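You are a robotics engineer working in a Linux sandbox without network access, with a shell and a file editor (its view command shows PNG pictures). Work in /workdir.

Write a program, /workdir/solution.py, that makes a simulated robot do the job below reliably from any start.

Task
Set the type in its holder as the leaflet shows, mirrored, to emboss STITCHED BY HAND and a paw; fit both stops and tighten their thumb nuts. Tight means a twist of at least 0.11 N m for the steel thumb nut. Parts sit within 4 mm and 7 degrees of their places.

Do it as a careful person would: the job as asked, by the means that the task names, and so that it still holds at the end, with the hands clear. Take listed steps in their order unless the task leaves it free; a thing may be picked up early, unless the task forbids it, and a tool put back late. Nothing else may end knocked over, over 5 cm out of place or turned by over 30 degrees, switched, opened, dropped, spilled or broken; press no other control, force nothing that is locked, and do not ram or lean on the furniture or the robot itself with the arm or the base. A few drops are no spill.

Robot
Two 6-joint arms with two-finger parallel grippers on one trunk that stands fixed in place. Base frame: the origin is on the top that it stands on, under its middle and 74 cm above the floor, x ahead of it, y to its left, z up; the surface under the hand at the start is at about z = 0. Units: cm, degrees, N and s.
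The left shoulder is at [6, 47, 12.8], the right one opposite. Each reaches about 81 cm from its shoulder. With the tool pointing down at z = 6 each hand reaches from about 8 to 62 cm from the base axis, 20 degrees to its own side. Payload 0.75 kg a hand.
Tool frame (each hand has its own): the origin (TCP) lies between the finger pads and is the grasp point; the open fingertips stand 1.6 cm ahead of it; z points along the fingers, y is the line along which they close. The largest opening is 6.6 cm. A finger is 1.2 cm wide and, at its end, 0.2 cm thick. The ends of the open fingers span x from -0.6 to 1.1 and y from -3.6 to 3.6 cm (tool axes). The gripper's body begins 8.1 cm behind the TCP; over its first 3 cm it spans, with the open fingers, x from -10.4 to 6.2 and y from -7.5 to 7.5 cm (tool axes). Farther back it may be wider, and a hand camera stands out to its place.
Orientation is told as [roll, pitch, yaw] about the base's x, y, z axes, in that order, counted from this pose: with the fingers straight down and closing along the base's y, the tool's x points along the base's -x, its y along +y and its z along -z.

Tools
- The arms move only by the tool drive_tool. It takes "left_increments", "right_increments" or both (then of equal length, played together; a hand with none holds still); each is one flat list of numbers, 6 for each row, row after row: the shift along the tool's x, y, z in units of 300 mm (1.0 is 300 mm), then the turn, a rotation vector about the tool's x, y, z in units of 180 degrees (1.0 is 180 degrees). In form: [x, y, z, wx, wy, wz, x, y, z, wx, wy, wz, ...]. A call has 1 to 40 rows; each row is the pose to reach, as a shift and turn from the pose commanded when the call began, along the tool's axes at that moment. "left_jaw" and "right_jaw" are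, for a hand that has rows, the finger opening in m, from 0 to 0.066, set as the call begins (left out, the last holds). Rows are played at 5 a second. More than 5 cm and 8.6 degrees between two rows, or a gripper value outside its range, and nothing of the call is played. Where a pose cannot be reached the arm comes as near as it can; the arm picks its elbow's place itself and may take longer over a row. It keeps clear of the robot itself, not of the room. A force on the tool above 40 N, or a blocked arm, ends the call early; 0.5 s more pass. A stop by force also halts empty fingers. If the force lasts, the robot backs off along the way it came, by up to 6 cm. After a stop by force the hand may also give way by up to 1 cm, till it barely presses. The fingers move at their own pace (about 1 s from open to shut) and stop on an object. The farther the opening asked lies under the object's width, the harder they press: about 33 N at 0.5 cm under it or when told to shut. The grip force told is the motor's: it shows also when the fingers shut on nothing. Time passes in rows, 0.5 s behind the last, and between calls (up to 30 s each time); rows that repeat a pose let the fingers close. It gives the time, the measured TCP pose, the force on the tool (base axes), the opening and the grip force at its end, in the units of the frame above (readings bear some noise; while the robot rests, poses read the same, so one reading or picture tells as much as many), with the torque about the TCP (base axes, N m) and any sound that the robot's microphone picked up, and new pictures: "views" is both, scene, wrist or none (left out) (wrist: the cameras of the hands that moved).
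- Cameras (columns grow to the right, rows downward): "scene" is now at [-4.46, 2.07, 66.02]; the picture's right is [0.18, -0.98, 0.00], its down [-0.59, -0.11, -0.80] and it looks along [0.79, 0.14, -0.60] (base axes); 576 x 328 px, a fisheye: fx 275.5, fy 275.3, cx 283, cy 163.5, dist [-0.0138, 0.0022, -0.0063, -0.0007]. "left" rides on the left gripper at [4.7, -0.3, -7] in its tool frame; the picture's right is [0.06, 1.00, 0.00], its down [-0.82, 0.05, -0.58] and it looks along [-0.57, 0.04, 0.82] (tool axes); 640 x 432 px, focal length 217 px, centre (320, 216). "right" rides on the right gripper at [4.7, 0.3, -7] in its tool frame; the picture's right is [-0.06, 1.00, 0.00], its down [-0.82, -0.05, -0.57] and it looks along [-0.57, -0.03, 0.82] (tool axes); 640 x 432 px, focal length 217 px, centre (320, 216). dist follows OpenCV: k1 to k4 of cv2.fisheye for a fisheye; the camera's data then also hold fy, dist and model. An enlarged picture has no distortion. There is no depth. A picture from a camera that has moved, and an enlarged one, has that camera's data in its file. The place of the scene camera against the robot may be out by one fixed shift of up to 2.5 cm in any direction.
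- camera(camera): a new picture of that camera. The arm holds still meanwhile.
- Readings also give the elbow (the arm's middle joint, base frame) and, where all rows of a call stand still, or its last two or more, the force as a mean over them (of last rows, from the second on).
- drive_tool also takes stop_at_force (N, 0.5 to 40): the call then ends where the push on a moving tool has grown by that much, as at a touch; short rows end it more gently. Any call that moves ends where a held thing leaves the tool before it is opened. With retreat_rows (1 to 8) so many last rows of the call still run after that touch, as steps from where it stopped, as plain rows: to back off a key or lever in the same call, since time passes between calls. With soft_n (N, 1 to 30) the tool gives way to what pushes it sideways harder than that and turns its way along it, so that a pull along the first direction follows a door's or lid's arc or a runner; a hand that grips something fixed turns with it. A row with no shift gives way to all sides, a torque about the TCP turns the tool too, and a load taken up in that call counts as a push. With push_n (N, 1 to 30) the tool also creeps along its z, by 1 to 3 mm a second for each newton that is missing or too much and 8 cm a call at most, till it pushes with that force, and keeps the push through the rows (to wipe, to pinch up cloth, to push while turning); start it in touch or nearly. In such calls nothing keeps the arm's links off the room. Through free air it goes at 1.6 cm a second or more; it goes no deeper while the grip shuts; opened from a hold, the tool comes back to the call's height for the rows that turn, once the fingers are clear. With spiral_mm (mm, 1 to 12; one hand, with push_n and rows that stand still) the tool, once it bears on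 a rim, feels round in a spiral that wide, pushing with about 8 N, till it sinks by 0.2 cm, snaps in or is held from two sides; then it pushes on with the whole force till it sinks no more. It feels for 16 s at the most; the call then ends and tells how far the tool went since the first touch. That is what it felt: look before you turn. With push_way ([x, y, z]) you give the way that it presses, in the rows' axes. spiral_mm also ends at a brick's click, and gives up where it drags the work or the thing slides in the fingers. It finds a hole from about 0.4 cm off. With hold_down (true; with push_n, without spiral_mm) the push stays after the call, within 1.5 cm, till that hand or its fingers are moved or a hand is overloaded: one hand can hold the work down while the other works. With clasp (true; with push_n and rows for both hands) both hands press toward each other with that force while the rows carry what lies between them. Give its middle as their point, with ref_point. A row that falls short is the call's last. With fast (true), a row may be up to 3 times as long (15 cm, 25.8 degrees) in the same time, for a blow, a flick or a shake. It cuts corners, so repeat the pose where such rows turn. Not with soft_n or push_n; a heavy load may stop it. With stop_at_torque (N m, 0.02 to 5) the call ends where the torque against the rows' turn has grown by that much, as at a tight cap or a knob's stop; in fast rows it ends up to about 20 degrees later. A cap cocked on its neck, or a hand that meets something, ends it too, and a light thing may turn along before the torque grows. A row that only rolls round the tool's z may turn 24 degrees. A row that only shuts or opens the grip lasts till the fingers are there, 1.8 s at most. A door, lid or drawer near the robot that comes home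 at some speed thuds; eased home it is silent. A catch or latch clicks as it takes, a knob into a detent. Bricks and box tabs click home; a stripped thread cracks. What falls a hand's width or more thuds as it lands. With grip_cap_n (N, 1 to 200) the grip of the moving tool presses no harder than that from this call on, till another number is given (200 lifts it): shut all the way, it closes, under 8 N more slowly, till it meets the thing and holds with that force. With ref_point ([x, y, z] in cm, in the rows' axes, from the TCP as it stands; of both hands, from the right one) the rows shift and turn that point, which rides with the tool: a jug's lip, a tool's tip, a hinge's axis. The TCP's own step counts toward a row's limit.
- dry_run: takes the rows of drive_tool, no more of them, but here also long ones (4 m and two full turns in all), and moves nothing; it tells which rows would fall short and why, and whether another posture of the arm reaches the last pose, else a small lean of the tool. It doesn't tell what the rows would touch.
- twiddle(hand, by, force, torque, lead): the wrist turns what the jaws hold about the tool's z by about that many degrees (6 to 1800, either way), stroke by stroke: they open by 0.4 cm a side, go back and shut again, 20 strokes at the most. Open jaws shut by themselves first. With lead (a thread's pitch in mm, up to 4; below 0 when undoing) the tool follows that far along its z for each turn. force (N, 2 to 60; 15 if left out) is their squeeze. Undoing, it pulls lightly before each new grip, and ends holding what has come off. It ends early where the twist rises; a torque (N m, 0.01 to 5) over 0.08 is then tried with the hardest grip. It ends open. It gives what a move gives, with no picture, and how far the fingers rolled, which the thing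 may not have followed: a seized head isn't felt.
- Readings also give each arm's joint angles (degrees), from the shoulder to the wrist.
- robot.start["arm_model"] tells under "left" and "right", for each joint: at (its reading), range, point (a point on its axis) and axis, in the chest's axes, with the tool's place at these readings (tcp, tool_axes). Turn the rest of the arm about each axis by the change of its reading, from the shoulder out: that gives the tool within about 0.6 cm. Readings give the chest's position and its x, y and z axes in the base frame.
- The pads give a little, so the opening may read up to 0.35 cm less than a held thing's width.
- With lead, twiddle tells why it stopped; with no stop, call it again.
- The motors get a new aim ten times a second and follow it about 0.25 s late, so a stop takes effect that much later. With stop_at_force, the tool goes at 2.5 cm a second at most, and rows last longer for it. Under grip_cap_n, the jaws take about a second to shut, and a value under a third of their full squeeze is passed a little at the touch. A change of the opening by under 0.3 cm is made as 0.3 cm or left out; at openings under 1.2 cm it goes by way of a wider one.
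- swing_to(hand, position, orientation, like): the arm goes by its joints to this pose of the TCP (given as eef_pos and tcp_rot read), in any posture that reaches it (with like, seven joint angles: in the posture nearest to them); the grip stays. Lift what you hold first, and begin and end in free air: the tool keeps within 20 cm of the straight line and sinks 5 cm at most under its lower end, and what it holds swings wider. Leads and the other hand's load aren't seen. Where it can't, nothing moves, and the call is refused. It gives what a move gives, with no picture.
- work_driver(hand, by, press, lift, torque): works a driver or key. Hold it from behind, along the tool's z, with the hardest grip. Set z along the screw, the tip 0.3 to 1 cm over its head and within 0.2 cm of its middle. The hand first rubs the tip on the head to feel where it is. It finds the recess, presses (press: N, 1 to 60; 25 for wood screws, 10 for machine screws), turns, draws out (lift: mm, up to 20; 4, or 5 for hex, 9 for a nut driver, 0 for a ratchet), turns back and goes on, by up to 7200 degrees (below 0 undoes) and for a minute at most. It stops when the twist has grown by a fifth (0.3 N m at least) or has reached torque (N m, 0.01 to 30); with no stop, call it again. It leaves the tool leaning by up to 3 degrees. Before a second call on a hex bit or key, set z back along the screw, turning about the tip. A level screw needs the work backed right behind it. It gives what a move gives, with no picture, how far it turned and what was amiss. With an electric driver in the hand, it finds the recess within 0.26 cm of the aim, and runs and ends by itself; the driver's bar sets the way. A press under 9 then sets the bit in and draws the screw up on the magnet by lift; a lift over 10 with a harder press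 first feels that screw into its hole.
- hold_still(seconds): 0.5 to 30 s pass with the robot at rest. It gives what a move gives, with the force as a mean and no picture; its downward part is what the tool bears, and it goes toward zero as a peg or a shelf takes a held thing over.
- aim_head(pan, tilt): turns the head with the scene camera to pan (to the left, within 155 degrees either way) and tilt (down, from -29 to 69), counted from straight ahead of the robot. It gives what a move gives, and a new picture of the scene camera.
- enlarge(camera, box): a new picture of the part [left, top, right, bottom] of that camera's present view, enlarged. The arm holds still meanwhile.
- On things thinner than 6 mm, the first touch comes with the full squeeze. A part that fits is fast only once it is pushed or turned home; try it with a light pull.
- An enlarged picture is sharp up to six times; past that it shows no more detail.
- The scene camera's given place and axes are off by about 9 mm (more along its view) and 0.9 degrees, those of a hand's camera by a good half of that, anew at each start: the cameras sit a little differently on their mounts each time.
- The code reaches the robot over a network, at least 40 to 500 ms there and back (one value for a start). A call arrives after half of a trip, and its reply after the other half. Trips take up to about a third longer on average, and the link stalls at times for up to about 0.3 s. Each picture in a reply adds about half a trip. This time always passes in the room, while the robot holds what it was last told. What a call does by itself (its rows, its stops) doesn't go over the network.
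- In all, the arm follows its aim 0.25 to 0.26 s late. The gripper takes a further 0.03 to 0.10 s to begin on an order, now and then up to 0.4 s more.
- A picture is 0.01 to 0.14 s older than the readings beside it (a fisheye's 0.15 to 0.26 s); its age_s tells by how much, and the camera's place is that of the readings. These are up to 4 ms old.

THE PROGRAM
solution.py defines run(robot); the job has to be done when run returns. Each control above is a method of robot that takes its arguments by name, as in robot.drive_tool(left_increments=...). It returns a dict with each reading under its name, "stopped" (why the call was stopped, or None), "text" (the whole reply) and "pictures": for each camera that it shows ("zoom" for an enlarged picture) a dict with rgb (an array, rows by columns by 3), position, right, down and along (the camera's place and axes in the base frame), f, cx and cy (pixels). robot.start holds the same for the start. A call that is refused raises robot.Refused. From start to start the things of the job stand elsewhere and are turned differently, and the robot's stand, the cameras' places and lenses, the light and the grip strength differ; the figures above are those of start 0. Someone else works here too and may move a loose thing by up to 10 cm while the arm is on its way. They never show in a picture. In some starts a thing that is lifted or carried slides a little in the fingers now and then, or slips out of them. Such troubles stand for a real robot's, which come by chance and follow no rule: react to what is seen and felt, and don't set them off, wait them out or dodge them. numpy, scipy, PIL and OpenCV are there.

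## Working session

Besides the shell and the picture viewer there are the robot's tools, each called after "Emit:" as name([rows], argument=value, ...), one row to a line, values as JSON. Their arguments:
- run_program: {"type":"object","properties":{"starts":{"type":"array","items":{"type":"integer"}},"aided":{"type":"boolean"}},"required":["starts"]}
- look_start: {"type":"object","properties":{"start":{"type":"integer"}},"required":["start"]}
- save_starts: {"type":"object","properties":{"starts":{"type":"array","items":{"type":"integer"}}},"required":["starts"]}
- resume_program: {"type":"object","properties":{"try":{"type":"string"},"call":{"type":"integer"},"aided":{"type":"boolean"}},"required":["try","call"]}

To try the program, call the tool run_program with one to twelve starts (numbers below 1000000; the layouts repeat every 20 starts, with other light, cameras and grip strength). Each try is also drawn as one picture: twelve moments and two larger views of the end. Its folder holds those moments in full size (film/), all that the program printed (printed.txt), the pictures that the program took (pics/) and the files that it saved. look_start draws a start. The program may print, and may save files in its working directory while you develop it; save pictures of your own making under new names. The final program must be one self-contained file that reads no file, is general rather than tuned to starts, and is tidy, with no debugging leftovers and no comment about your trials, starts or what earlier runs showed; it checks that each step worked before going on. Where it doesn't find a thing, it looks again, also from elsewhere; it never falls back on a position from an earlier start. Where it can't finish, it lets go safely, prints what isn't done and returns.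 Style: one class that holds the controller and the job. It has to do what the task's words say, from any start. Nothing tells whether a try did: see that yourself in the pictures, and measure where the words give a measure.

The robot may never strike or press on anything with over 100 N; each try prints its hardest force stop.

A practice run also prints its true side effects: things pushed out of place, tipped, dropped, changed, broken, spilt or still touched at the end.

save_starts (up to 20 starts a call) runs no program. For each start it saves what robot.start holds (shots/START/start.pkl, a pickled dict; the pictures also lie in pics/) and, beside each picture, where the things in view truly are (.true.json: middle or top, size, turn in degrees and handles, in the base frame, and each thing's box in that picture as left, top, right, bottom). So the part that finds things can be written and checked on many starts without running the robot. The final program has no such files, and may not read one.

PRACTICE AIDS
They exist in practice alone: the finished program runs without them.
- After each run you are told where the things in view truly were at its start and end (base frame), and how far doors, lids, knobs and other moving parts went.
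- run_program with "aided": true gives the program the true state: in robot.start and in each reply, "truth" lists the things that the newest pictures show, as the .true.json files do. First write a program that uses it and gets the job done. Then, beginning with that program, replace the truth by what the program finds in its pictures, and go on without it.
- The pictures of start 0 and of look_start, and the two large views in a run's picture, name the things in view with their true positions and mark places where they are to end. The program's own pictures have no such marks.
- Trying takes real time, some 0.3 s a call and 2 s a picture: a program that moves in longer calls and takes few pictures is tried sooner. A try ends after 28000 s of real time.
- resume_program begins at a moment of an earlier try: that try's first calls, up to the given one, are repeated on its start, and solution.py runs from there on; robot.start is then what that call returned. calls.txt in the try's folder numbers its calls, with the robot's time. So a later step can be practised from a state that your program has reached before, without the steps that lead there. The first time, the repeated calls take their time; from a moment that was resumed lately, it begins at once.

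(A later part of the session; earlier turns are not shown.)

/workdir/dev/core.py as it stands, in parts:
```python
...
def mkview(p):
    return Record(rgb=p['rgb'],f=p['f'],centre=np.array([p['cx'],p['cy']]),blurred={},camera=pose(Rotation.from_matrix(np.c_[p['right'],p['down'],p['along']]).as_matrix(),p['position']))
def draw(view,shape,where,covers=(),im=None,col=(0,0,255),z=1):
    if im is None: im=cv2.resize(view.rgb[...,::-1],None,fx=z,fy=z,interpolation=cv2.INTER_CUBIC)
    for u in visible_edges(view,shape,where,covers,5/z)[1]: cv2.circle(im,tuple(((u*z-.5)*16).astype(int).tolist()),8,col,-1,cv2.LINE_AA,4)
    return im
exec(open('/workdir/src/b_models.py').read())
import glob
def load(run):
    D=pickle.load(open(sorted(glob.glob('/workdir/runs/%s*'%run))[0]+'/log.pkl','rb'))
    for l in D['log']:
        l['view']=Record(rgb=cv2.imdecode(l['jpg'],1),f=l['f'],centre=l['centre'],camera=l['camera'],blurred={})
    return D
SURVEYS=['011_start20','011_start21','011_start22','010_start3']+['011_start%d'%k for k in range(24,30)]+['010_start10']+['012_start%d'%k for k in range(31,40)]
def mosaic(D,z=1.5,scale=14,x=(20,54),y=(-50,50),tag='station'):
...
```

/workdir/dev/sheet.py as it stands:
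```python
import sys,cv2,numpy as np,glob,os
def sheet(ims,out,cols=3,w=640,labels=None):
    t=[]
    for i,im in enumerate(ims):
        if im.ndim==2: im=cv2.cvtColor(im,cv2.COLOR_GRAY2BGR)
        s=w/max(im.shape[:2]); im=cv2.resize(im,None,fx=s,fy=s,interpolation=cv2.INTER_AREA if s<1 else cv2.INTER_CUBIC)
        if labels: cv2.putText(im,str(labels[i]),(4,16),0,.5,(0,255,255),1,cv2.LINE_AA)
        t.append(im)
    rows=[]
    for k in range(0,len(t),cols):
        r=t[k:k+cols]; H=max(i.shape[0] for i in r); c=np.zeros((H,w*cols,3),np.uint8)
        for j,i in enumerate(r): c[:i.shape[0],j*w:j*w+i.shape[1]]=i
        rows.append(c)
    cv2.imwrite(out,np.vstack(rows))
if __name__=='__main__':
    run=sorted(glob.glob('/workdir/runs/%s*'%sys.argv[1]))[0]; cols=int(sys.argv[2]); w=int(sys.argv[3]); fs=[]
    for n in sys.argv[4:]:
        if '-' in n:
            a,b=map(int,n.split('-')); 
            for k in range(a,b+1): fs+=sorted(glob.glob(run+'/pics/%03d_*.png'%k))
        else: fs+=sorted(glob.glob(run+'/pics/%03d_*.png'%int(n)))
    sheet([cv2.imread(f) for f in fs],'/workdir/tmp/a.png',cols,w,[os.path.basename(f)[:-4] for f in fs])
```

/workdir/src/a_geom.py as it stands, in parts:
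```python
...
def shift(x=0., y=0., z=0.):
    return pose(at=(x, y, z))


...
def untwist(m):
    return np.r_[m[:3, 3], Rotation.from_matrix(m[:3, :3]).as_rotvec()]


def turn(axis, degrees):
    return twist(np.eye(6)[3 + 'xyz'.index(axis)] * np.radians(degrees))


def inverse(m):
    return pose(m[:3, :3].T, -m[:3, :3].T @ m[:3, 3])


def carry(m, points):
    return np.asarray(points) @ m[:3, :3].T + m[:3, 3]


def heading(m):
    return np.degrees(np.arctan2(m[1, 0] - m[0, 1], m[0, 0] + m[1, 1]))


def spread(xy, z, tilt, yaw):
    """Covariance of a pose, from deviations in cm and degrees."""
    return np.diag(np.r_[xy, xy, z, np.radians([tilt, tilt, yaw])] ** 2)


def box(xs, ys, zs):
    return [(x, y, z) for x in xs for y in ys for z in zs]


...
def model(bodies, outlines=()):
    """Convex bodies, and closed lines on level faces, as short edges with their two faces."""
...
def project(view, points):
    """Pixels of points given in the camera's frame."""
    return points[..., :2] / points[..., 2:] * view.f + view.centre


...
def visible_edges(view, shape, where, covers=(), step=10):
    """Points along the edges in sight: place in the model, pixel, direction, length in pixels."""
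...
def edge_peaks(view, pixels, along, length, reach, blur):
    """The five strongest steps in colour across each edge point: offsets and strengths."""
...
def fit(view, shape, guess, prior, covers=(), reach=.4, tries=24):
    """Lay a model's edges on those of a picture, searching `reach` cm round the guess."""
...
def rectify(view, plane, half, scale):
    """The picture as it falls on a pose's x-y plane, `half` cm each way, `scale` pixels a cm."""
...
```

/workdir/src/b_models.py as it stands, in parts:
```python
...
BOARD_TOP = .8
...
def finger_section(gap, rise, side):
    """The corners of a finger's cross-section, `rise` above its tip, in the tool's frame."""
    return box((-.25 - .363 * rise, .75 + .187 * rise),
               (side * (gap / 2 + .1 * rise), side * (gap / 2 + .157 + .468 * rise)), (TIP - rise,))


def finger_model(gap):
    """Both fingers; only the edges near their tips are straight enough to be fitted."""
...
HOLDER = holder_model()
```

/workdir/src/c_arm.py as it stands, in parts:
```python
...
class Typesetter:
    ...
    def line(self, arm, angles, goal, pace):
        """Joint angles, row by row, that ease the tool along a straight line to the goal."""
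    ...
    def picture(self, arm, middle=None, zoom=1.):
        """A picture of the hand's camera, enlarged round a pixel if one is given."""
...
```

View /workdir/tmp/a.png

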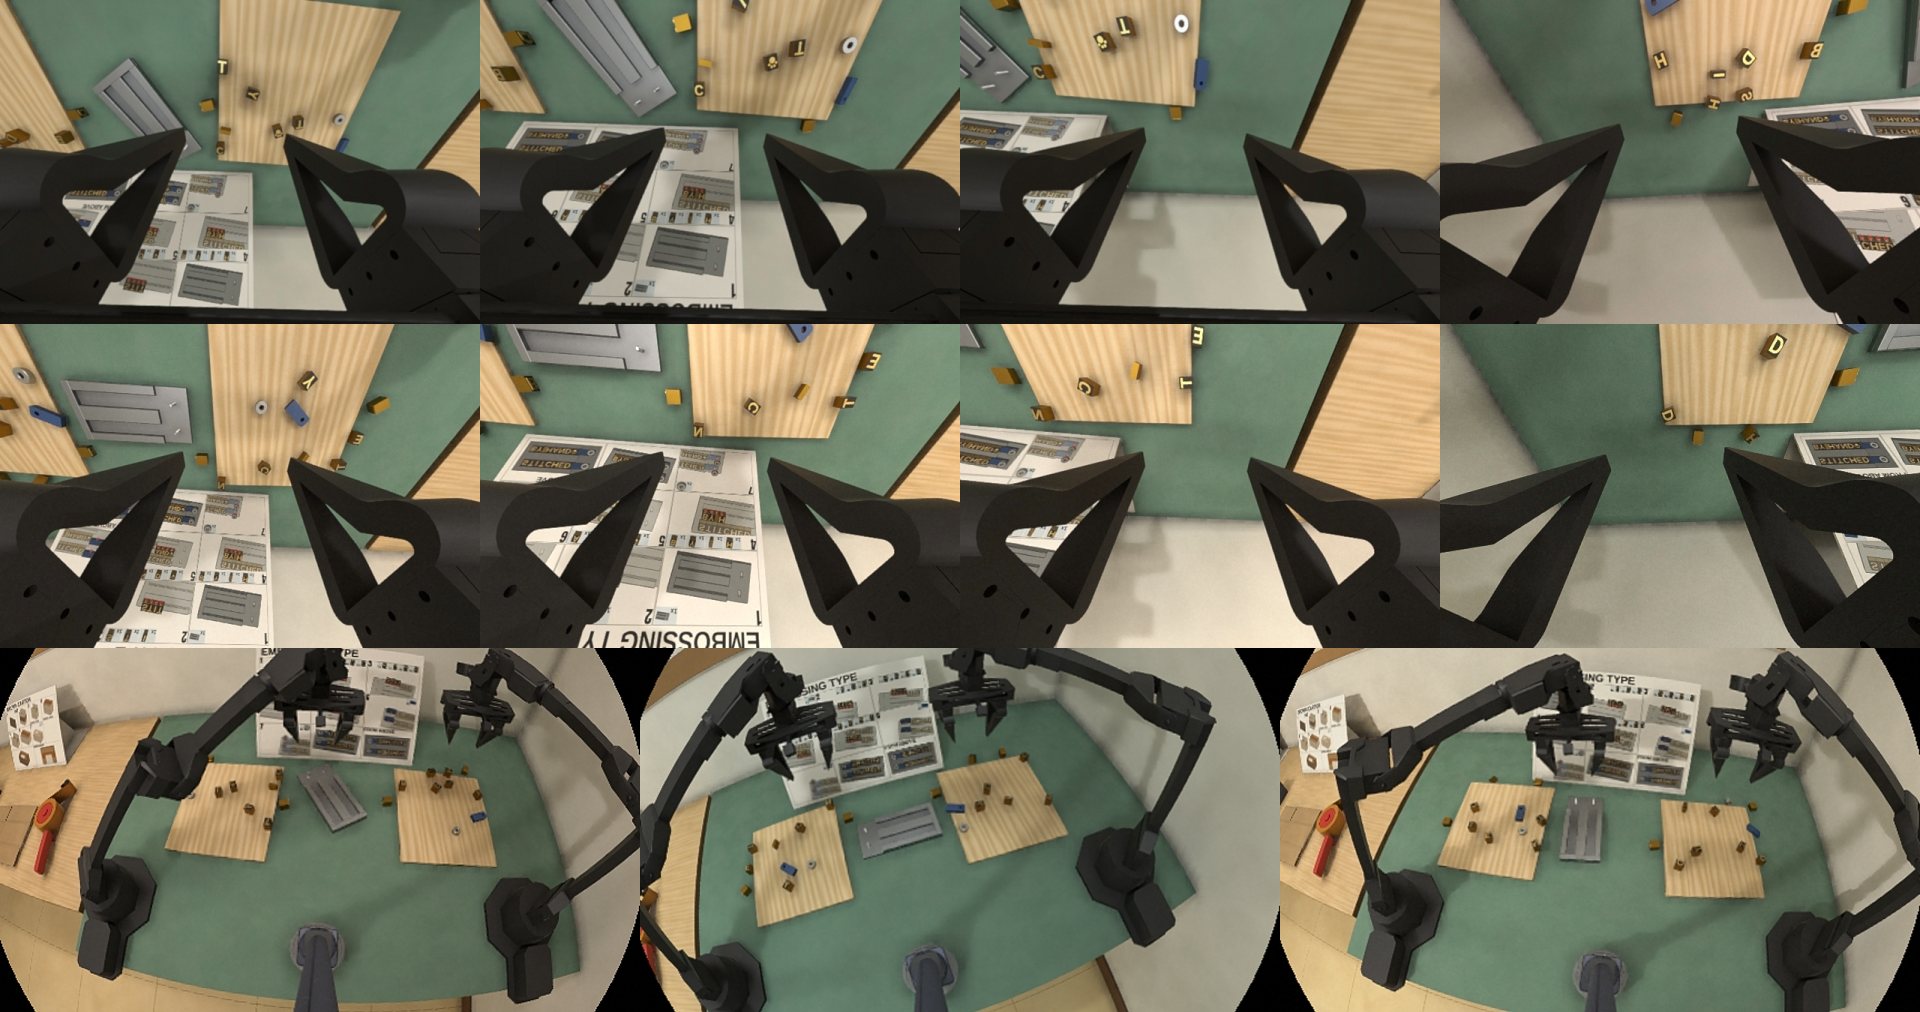

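```bash
cd /workdir/dev; cat > f1.py <<'E'
from core import *
def chart(views,z,scale=4):
    """median-free map: redness of the nearest view"""
    plane=shift(36,0,z); half=(22,56)
    best=None
    for v in views:
        im=rectify(v,plane,half,scale).astype(np.float32)
        H,W=v.rgb.shape[:2]
        ok=im.min(2)>0
        ok=cv2.erode(ok.astype(np.uint8),np.ones((3,3)))>0
        ok&=im.max(2)>55
        t=np.log(im+5)
        if best is None: best=np.zeros(im.shape[:2]+(3,)); n=np.zeros(im.shape[:2])
        best[ok]+=t[ok]; n+=ok
    return best/np.maximum(n,1)[...,None],n>0
out=[]
for r in SURVEYS:
    D=load(r); V=[l['view'] for l in D['log'] if l['tag']=='station']
    t,ok=chart(V,.4)
    gr=t[...,1]-t[...,0]; gb=t[...,1]-t[...,2]
    st=[]
    for v in V[:4],V[4:]:
        a=np.log(np.vstack([w.rgb[::8,::8].reshape(-1,3) for w in v])+5.); g=a[:,1]-a[:,0]; b=a[:,1]-a[:,2]
        m=g>.1; w=(g<.05)&(b>.12)
        st.append(np.r_[np.percentile(g[m],[5,50]),np.median(b[m]),np.median(g[w]),np.percentile(b[w],[5,50]),np.exp(np.median(a[m,1])),np.exp(np.median(a[w,1]))])
    print(r[4:],st[0],st[1])
E
python f1.py
```

```text
start20 [  0.13   0.16   0.19  -0.19   0.25   0.3  124.   164.  ] [  0.11   0.14   0.2   -0.21   0.26   0.33 113.   174.  ]
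start21 [  0.13   0.16   0.2   -0.15   0.2    0.3  149.   208.  ] [  0.16   0.18   0.18  -0.14   0.22   0.28 144.   217.  ]
start22 [  0.13   0.16   0.21  -0.19   0.27   0.32 121.   167.  ] [  0.1    0.12   0.22  -0.23   0.2    0.33  93.   138.  ]
start3 [  0.24   0.27   0.07  -0.04   0.13   0.19 184.   245.  ] [  0.17   0.2    0.12  -0.14   0.19   0.24 132.   194.  ]
start24 [  0.17   0.19   0.19  -0.16   0.25   0.3  128.   176.  ] [  0.15   0.18   0.2   -0.17   0.26   0.32 109.   166.  ]
start25 [  0.14   0.17   0.17  -0.18   0.23   0.29 111.   155.  ] [  0.17   0.21   0.15  -0.14   0.22   0.27 106.   163.  ]
start26 [  0.19   0.22   0.15  -0.11   0.2    0.26 156.   207.  ] [  0.2    0.23   0.17  -0.12   0.23   0.28 116.   179.  ]
start27 [  0.22   0.25   0.13  -0.11   0.2    0.25 134.   187.  ] [  0.2    0.24   0.16  -0.12   0.22   0.28 101.   159.  ]
start28 [  0.18   0.22   0.13  -0.14   0.21   0.25 122.   172.  ] [  0.16   0.19   0.15  -0.16   0.22   0.27 105.   158.  ]
start29 [  0.18   0.21   0.18  -0.14   0.24   0.28 131.   181.  ] [  0.13   0.16   0.17  -0.18   0.17   0.29 110.   169.  ]
start10 [  0.17   0.2    0.17  -0.12   0.2    0.27 165.   226.  ] [  0.14   0.17   0.19  -0.17   0.25   0.3  120.   185.  ]
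start31 [  0.16   0.19   0.17  -0.16   0.22   0.28 136.   181.  ] [  0.16   0.19   0.21  -0.16   0.2    0.32  98.   152.  ]
start32 [  0.24   0.28   0.16  -0.06   0.22   0.27 148.   202.  ] [  0.17   0.2    0.2   -0.15   0.26   0.31 117.   181.  ]
start33 [  0.2    0.23   0.11  -0.13   0.19   0.23 119.   163.  ] [  0.18   0.21   0.13  -0.14   0.21   0.26 108.   166.  ]
start34 [  0.15   0.18   0.19  -0.17   0.24   0.29 151.   205.  ] [  0.16   0.2    0.2   -0.15   0.24   0.31 102.   161.  ]
start35 [  0.15   0.18   0.18  -0.16   0.23   0.29 148.   194.  ] [  0.16   0.19   0.19  -0.16   0.25   0.29 121.   179.  ]
start36 [  0.12   0.14   0.18  -0.17   0.22   0.29 156.   210.  ] [  0.14   0.17   0.19  -0.17   0.24   0.29 118.   180.  ]
start37 [  0.16   0.19   0.2   -0.16   0.26   0.31 126.   178.  ] [  0.12   0.15   0.22  -0.2    0.2    0.33 119.   186.  ]
start38 [  0.11   0.13   0.24  -0.16   0.2    0.33 156.   217.  ] [  0.12   0.14   0.25  -0.19   0.23   0.36 123.   184.  ]
start39 [  0.18   0.21   0.26  -0.14   0.16   0.38 121.   171.  ] [  0.21   0.24   0.2   -0.11   0.27   0.33  92.   144.  ]
```

```bash
cd /workdir; cat > src/b2_see.py <<'E'


# ---------------------------------------------------------------- colours

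def hues(rgb, cast=0.):
    """Red and blue against green, as logarithms, less the camera's colour cast."""
    tone = np.log(cv2.GaussianBlur(rgb, (0, 0), .8) + np.float32(5))
    return np.moveaxis(tone[..., ::2] - tone[..., 1:2] - np.float32(cast), 2, 0)


def colour_cast(rgb):
    """What a camera adds to the hues, judged by the green mat."""
    red, blue = hues(rgb)[:, rgb.max(2) > 60]
    mat = (red < np.percentile(red, 10) + .1) & (blue < .1)
    return np.median([red[mat], blue[mat]], axis=1) - MAT_HUES


def chart(views, height, judge):
    """A map of the bench at a height: the mean over the pictures of a verdict on the hues."""
    total = count = 0
    for view in views:
        flat = rectify(view, shift(*BENCH, height), BENCH_HALF, CHART_SCALE)
        seen = cv2.erode((flat.max(2) > 60).astype(np.uint8), np.ones((3, 3)))
        total, count = total + seen * judge(*hues(flat, view.cast)), count + seen
    return (total / np.maximum(count, 1)).astype(np.float32)


def best_rectangle(evidence, size, yaws):
    """The level pose of the rectangle that gathers the most evidence on a chart."""
    reach = int(np.hypot(*size) / 2 * CHART_SCALE) + 1
    y, x = np.mgrid[-reach:reach + 1, -reach:reach + 1] / CHART_SCALE
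    options = []
    for yaw in yaws:
        c, s = np.cos(np.radians(yaw)), np.sin(np.radians(yaw))
        inside = np.minimum(size[0] / 2 - abs(c * x + s * y), size[1] / 2 - abs(c * y - s * x))
        kernel = np.clip(inside * CHART_SCALE + .5, 0, 1)
        _, score, _, at = cv2.minMaxLoc(cv2.filter2D(evidence, -1, kernel, borderType=0))
        options.append((score, yaw, at))
    _, yaw, at = max(options)
    return shift(*(np.add(at, .5) / CHART_SCALE + BENCH - BENCH_HALF)) @ turn('z', yaw)
E
cat >> src/b_models.py <<'E'
MAT_HUES = (-.19, -.17)
BENCH, BENCH_HALF, CHART_SCALE = np.array([35., 0.]), np.array([25., 56.]), 5
E
cd dev; python - <<'E'
s=open('core.py').read()
s=s.replace("import glob\n","exec(open('/workdir/src/b2_see.py').read())\nimport glob\n")
s=s.replace("    return D\n","""    for name in ('left','right'):
        W=[l for l in D['log'] if l['arm']==name and l['view'].f<220]
        cast=colour_cast(W[1]['view'].rgb[:216]) if len(W)>1 else 0
        for l in D['log']:
            if l['arm']==name: l['view'].cast=getattr([a for a in D['arms'] if a.name==name][0],'cast',cast)
    return D
""")
open('core.py','w').write(s)
E
cat > f2.py <<'E'
from core import *
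import time
for r in SURVEYS[:8]:
    D=load(r); V=[l['view'] for l in D['log'] if l['tag'] in('station','wide')]
    ev=chart(V,.8,lambda red,blue:((red>0)&(blue<-.12))*1.-(red<-.08))
    m=cv2.morphologyEx((ev>0).astype(np.uint8),cv2.MORPH_CLOSE,np.ones((5,5))); m=cv2.morphologyEx(m,cv2.MORPH_OPEN,cv2.getStructuringElement(2,(15,15)))
    cs=sorted(cv2.findContours(m,0,1)[0],key=cv2.contourArea)[-2:]
    print(r,V[0].cast,V[-1].cast,[np.round(np.array(cv2.minAreaRect(c)[1])/5+.2,1) for c in cs])
cv2.imwrite('/workdir/tmp/a.png',np.hstack([(ev*127+128).T[::-1,::-1],(chart(V[1::2],0,lambda red,blue:np.sign(red+.09))*127+128).T[::-1,::-1]]))
E
python f2.py
```

```text
011_start20 [ 0.03 -0.01] [ 0.05 -0.02] [array([26.2, 25.2]), array([26.3, 26.4])]
011_start21 [ 0.02 -0.04] [ 0.   -0.01] [array([27.7, 26.6]), array([27.6, 26.1])]
011_start22 [ 0.02 -0.04] [ 0.07 -0.05] [array([26.7, 25.6]), array([25.6, 27. ])]
010_start3 [-0.09  0.09] [-0.02  0.05] [array([25.6, 27.4]), array([26.4, 26.4])]
011_start24 [-0.   -0.02] [ 0.01 -0.02] [array([27.4, 27.5]), array([26.4, 29. ])]
011_start25 [0.02 0.  ] [-0.02  0.03] [array([25.8, 26.3]), array([25.8, 25.8])]
011_start26 [-0.04  0.01] [-0.04  0.01] [array([26.6, 26.6]), array([25.8, 27.4])]
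011_start27 [-0.06  0.04] [-0.05  0.02] [array([26.3, 26.3]), array([26.3, 25.8])][ WARN:0@3.173] global loadsave.cpp:1063 imwrite_ Unsupported depth image for selected encoder is fallbacked to CV_8U.
```

View /workdir/tmp/a.png

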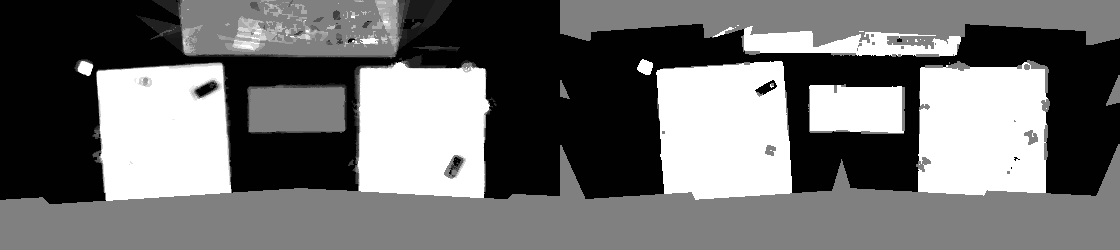

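```bash
cd /workdir/dev; cat > f3.py <<'E'
from core import *
import json
# board size from the fisheye
ims=[]
for k in (0,9,14,8):
    st=pickle.load(open('/workdir/shots/%d/start.pkl'%k,'rb')); p=st['pictures']['scene']
    X,Y=np.meshgrid(np.arange(70,-5,-.2),np.arange(65,-65,-.2),indexing='ij')
    P=np.stack([X,Y,X*0+.8],-1)-p['position']; L=P@np.c_[p['right'],p['down'],p['along']]
    K=np.array([[p['f'],0,p['cx']],[0,p.get('fy',p['f']),p['cy']],[0,0,1.]])
    u=cv2.fisheye.distortPoints((L[...,:2]/L[...,2:]).reshape(-1,1,2),K,np.array(p['dist'],float)).reshape(X.shape+(2,)).astype(np.float32)
    im=cv2.remap(p['rgb'][...,::-1].copy(),u,None,1)
    for x in range(0,70,10): cv2.line(im,(0,(70-x)*5),(650,(70-x)*5),(255,255,255) if x==20 else (120,120,120),1)
    ims.append(im)
sheet(ims,'/workdir/tmp/a.png',2,650)
# leaflet
def slab(w,h,lean,t=.2):
    return model([carry(turn('y',lean),box((0,t),(-w/2,w/2),(0,h)))])
for r in SURVEYS[::2]:
    D=load(r); S=[l['view'] for l in D['log'] if l['tag']=='station']; W=[l['view'] for l in D['log'] if l['tag']=='wide']
    ev=chart(S,0,lambda red,blue:(blue>-.1)*1.-(red<-.09)); ev[:,:int((45-10)*5)]=-1
    g=best_rectangle(ev,(4,42),np.arange(-6,6.1,.5))@shift(-2)
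    best=[]
    for lean in np.arange(5,36,1.):
        sc=0
        for l in [l for l in D['log'] if l['tag']=='wide']:
            v=l['view']; sh=slab(42,30,lean); cov=[(finger_model(6.6),l['tool'])]
            pts,pix,al,ln=visible_edges(v,sh,g,cov)
            if len(pts)<3: continue
            off,stg,_=edge_peaks(v,pix,al,ln,4,1); sc+=((stg*np.exp(-off**2/8)).max(1)*(pts[:,2]>3)*(pts[:,2]<28)).sum()
        best.append((round(sc,1),lean))
    print(r,g[:2,3],round(heading(g),1),sorted(best)[-3:])
E
python f3.py
```

```text
011_start20 [48.7  -3.27] -1.0 [(np.float64(129.9), np.float64(33.0)), (np.float64(131.3), np.float64(32.0)), (np.float64(132.0), np.float64(34.0))]
011_start22 [48.9  -2.48] -0.5 [(np.float64(140.0), np.float64(32.0)), (np.float64(140.9), np.float64(34.0)), (np.float64(146.8), np.float64(33.0))]
011_start24 [48.9  -5.28] -0.5 [(np.float64(143.2), np.float64(27.0)), (np.float64(143.2), np.float64(31.0)), (np.float64(149.7), np.float64(32.0))]
011_start26 [48.5  -2.35] 1.5 [(np.float64(98.3), np.float64(34.0)), (np.float64(101.2), np.float64(33.0)), (np.float64(104.7), np.float64(35.0))]
011_start28 [48.3  -2.19] 2.5 [(np.float64(80.7), np.float64(35.0)), (np.float64(84.6), np.float64(31.0)), (np.float64(84.9), np.float64(30.0))]
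010_start10 [48.7 -2.3] 0.0 [(np.float64(171.0), np.float64(31.0)), (np.float64(172.1), np.float64(30.0)), (np.float64(172.3), np.float64(29.0))]
012_start32 [48.9  -2.12] 0.5 [(np.float64(129.0), np.float64(30.0)), (np.float64(141.8), np.float64(29.0)), (np.float64(143.5), np.float64(28.0))]
012_start34 [48.7   2.75] -1.5 [(np.float64(151.7), np.float64(28.0)), (np.float64(153.0), np.float64(30.0)), (np.float64(156.3), np.float64(29.0))]
012_start36 [48.1  -2.57] 2.0 [(np.float64(88.7), np.float64(27.0)), (np.float64(100.8), np.float64(29.0)), (np.float64(101.6), np.float64(28.0))]
012_start38 [49.3  -2.33] 1.0 [(np.float64(115.7), np.float64(33.0)), (np.float64(116.8), np.float64(29.0)), (np.float64(121.0), np.float64(32.0))]
```

View /workdir/tmp/a.png

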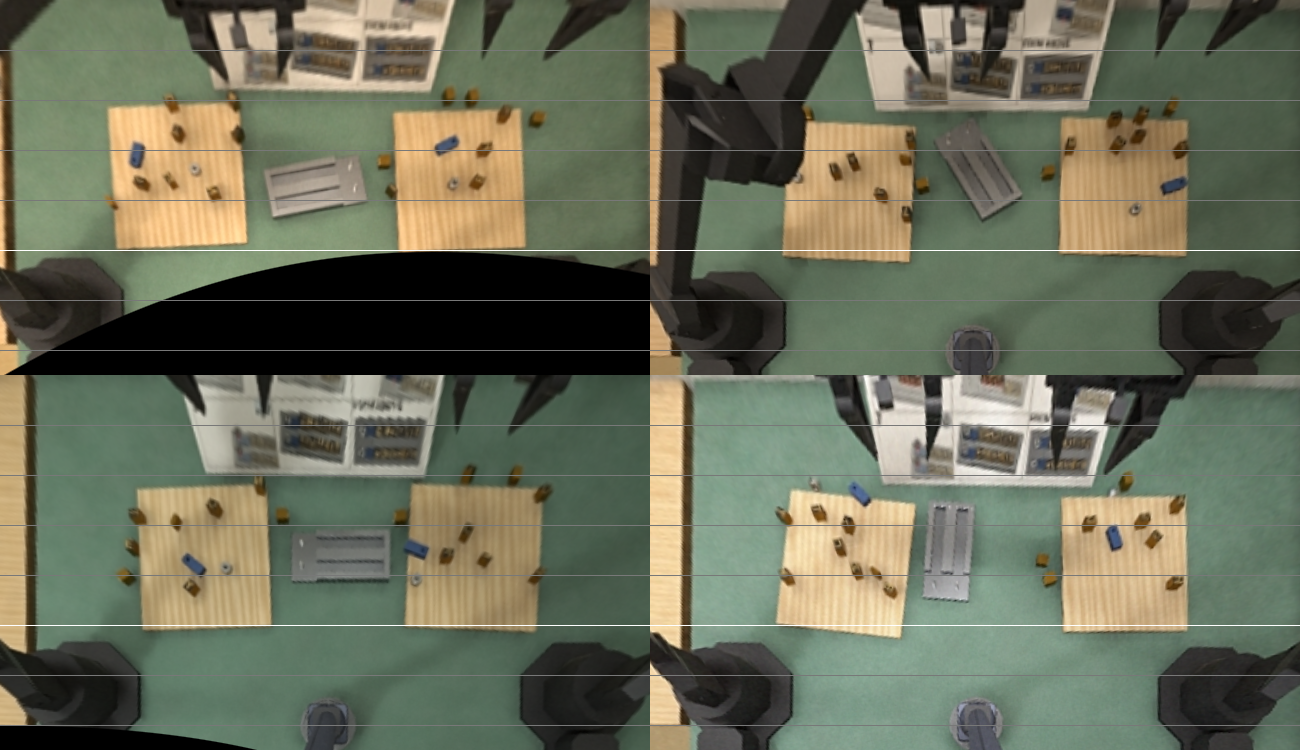

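```bash
cd /workdir/dev; cat > f4.py <<'E'
from core import *
def slab(w,h,lean,t=.05):
    return model([carry(turn('y',lean),box((0,t),(-w/2,w/2),(0,h)))])
ims=[]
for r in SURVEYS[::4]:
    D=load(r); S=[l['view'] for l in D['log'] if l['tag']=='station']; W=[l for l in D['log'] if l['tag']=='wide']
    ev=chart(S,0,lambda red,blue:(blue>-.1)*1.-(red<-.09)); ev[:,:int((45-10)*5)]=-1
    g=best_rectangle(ev,(3,42),np.arange(-6,6.1,.5))@shift(-1.5)
    for k in (1,5):
        l=W[k]; v=l['view']; cov=[(finger_model(6.6),l['tool'])]
        im=draw(v,slab(42,33,30),g,cov); im=draw(v,slab(42,33,20),g,cov,im,(255,0,0)); ims.append(im[100:,:])
    ev=chart(S,.8,lambda red,blue:((red>0)&(blue<-.12))*1.-(red<-.08)*(blue<0))
    for side in (1,-1):
        e=ev.copy(); e[(np.arange(len(e))/5-56)*side<0]=0
        sc=[]
        for w in (24.6,24.8,25,25.2,25.4):
            b=best_rectangle(e,(27,w),np.arange(-12,12.1,.5)); sc.append((*b[:2,3],heading(b)))
        print(r,np.round(sc[2],1),end=' ')
        b=best_rectangle(e,(27,25),np.arange(-12,12.1,.5)); res=[]
        for v in S[(1-side)*2+1:(1-side)*2+3]:
            f=fit(v,model([box((-13.5,13.5),(-12.5,12.5),(0,.8))]),b,spread(.3,.01,.01,.5),reach=.5); res.append(untwist(inverse(b)@f.pose)[[0,1,5]]*[1,1,57])
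        print(*res)
sheet(ims[:6],'/workdir/tmp/a.png',3,640)
E
python f4.py
```

```text
011_start20 [32.5 25.3  2. ] [-0.26 -0.07 -0.41] [-0.16 -0.   -0.38]
011_start20 [ 30.9 -29.1   1. ] [-0.19 -0.14  0.02] [-0.18  0.15 -0.1 ]
011_start24 [31.9 25.9 -2.5] [ 0.02  0.15 -0.36] [-0.19 -0.09 -0.18]
011_start24 [ 31.9 -28.5   3. ] [-0.38 -0.03 -0.29] [-0.12  0.04 -0.16]
011_start28 [31.5 25.5 -7. ] [-0.25  0.07  0.32] [-0.07 -0.07  0.41]
011_start28 [ 32.9 -29.3   1. ] [-0.06 -0.19  0.42] [-0.12  0.09  0.36]
012_start32 [32.9 24.3  0. ] [-0.24  0.12 -0.36] [-0.18  0.05 -0.24]
012_start32 [ 30.3 -29.5   6. ] [-0.2  -0.14 -0.15] [-0.12  0.03 -0.13]
012_start36 [31.9 24.1 -3. ] [-0.06  0.29 -0.99] [-0.    0.21 -0.76]
012_start36 [ 31.1 -28.5   2. ] [-0.32  0.04 -0.16] [-0.2   0.17 -0.21]
```

View /workdir/tmp/a.png

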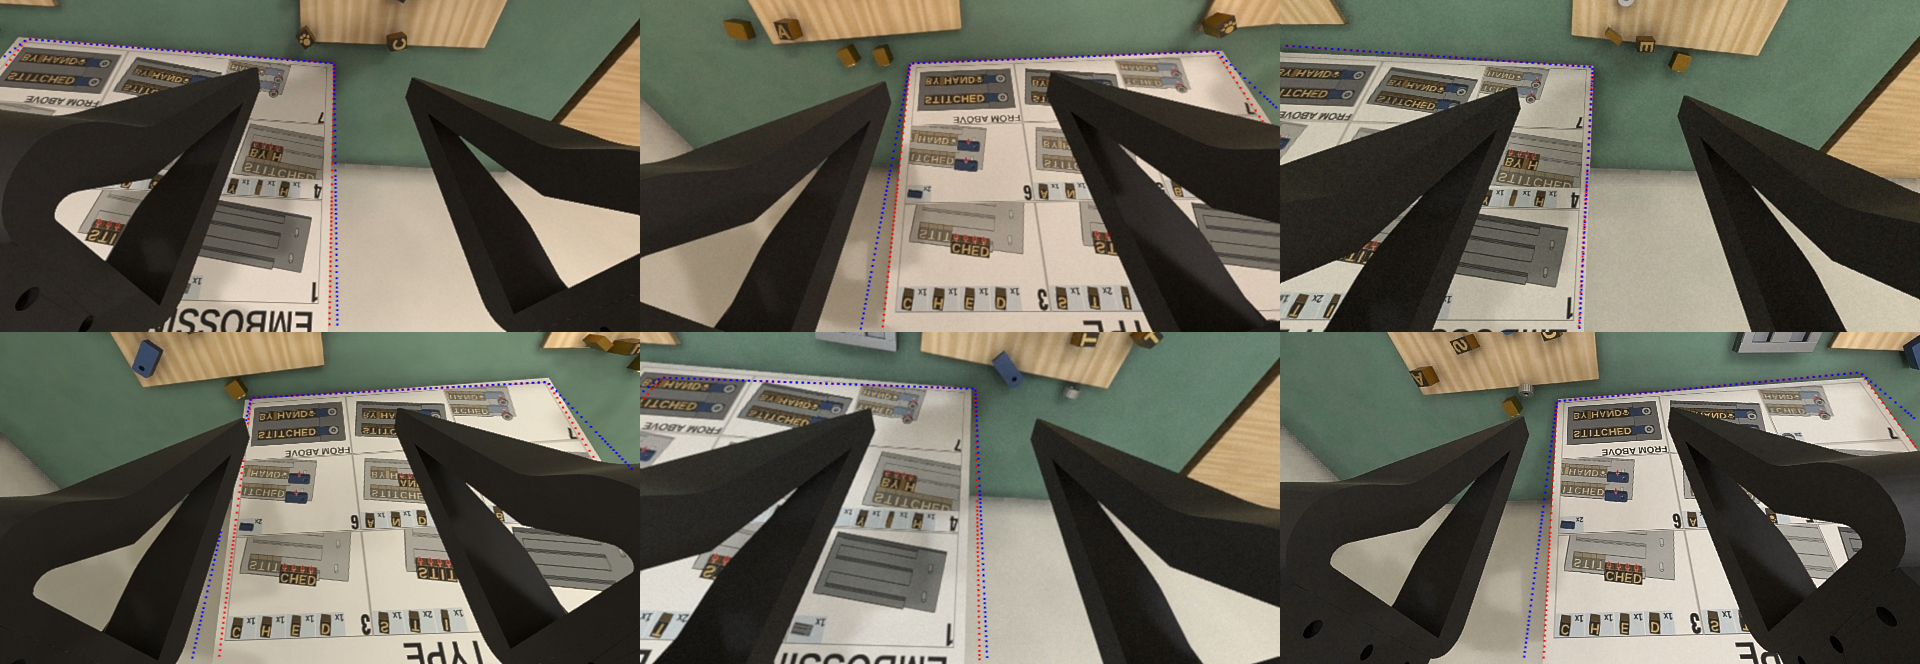

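```bash
cd /workdir
python - <<'E'
s=open('/workdir/src/b_models.py').read()
s=s.replace("MAT_HUES =","""BOARD = model([box((-13.5, 13.5), (-12.5, 12.5), (0, BOARD_TOP))])
LEAFLET = model([box((0, 18), (-21.3, 21.3), (0,)) + box((17,), (-21.3, 21.3), (33,))])
MAT_HUES =""")
open('/workdir/src/b_models.py','w').write(s)
E
cat >> src/b2_see.py <<'E'


def outline(view, corners):
    """The convex outline that these points have in a picture."""
    local = carry(inverse(view.camera), corners)
    local[:, 2] = np.maximum(local[:, 2], 1)
    return cv2.convexHull(project(view, local).astype(np.float32))[:, 0]


def blank(mask, view, corners, margin):
    """Clear a mask where a convex thing shows, and `margin` pixels round it."""
    line = [np.round(outline(view, corners) - .5).astype(np.int32)]
    cv2.fillPoly(mask, line, 0)
    cv2.polylines(mask, line, True, 0, 2 * int(margin) + 1)


def metal(view):
    """Which pixels are neither mat nor wood."""
    blue = hues(view.rgb, view.cast)[1]
    return ((blue > -.08) | (blue < -.6)).astype(np.uint8)
E
cd dev; cat >> core.py <<'E'
def furniture(D):
    S=[l['view'] for l in D['log'] if l['tag']=='station']
    ev=chart(S,0,lambda red,blue:(blue>-.1)*1.-(red<-.09)); ev[:,:int((45-10)*5)]=-1
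    out=[(LEAFLET,best_rectangle(ev,(3,42),np.arange(-6,6.1,.5))@shift(-1.5))]
    ev=chart(S,.8,lambda red,blue:((red>0)&(blue<-.12))*1.-(red<-.08)*(blue<0))
    for side in (1,-1):
        e=ev.copy(); e[(np.arange(len(e))/5-56)*side<0]=0
        out.append((BOARD,best_rectangle(e,(27,25),np.arange(-12,12.1,1))))
    return out
E
cat > f5.py <<'E'
from core import *
ims=[]
for r,ks in (('010_start3',(1,2)),('011_start28',(1,6)),('012_start38',(2,5)),('011_start22',(5,6))):
    D=load(r); F=furniture(D); S=[l for l in D['log'] if l['tag']=='station']
    for k in ks:
        l=S[k]; v=l['view']; m=metal(v)
        blank(m,v,carry(F[0][1],LEAFLET.corners),6); blank(m,v,carry(D['holder'],HOLDER.corners[:16]),6)
        for side in (-1,1): blank(m,v,carry(l['tool'],finger_section(6.6,0,side)+finger_section(6.6,5,side)),8)
        b=hues(v.rgb,v.cast)[1]
        im=v.rgb[...,::-1].copy(); im[(m>0)&(b<-.3)]=(0,0,255); im[(m>0)&(b>-.3)]=(255,0,255); im[(m>0)&(b>.17)]=(255,255,0)
        ims.append(im)
sheet(ims,'/workdir/tmp/a.png',3,640)
E
python f5.py
```

```text
(no output)
```

View /workdir/tmp/a.png

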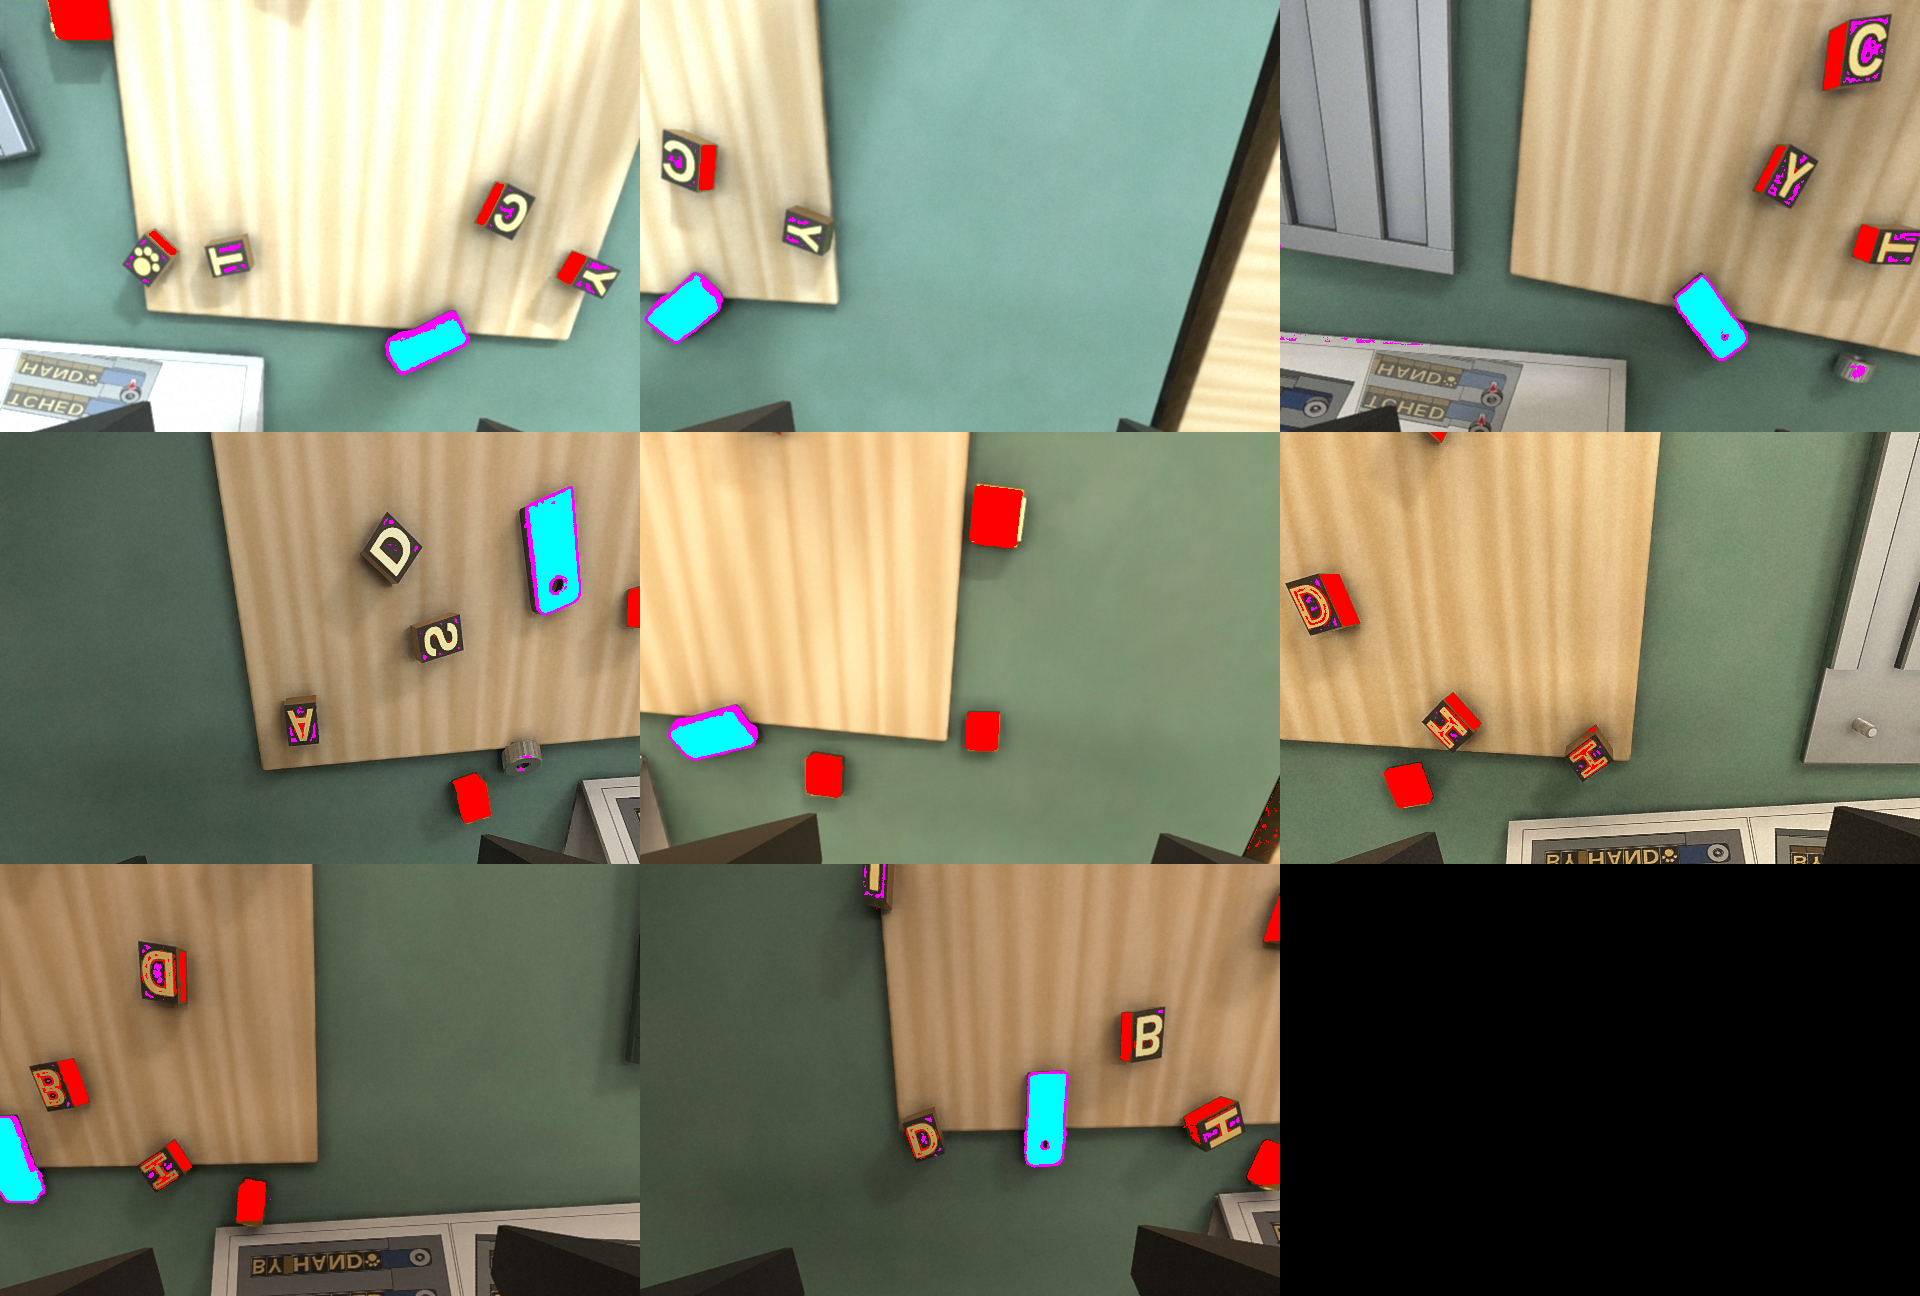

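```bash
cd /workdir; python - <<'E'
s=open('/workdir/src/b2_see.py').read()
s=s[:s.index('def metal(view)')]+'''def metal(view):
    """Which pixels are neither mat nor wood."""
    red, blue = hues(view.rgb, view.cast)
    light = cv2.GaussianBlur(view.rgb, (0, 0), .8)
    mat = (red < -.1) & (blue > -.45) & (blue < .03)
    wood = (red > .06) & (blue > -.55) & (blue < -.15)
    wood &= light[..., 0] > .45 * np.percentile(light[..., 0], 90)
    glare = (light[..., 0] > 247) & (light[..., 2] < 250)
    return (~(mat | wood | glare)).astype(np.uint8)
'''
open('/workdir/src/b2_see.py','w').write(s)
E
cd dev; cat > f5.py <<'E'
from core import *
ims=[]
for r,ks in (('010_start3',(0,1,2)),('011_start28',(1,6)),('012_start38',(2,5)),('011_start22',(5,)),('012_start39',(5,)),('011_start21',(0,6)),('012_start32',(0,))):
    D=load(r); F=furniture(D); S=[l for l in D['log'] if l['tag']=='station']
    for k in ks:
        l=S[k]; v=l['view']; m=metal(v)
        blank(m,v,carry(F[0][1],LEAFLET.corners),6); blank(m,v,carry(D['holder'],HOLDER.corners[:16]),6)
        for side in (-1,1): blank(m,v,carry(l['tool'],finger_section(6.6,0,side)+finger_section(6.6,5,side)),8)
        im=v.rgb[...,::-1].copy(); im[m>0]=(255,0,255)
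        ims.append(im)
sheet(ims,'/workdir/tmp/a.png',4,480)
E
python f5.py
```

```text
(no output)
```

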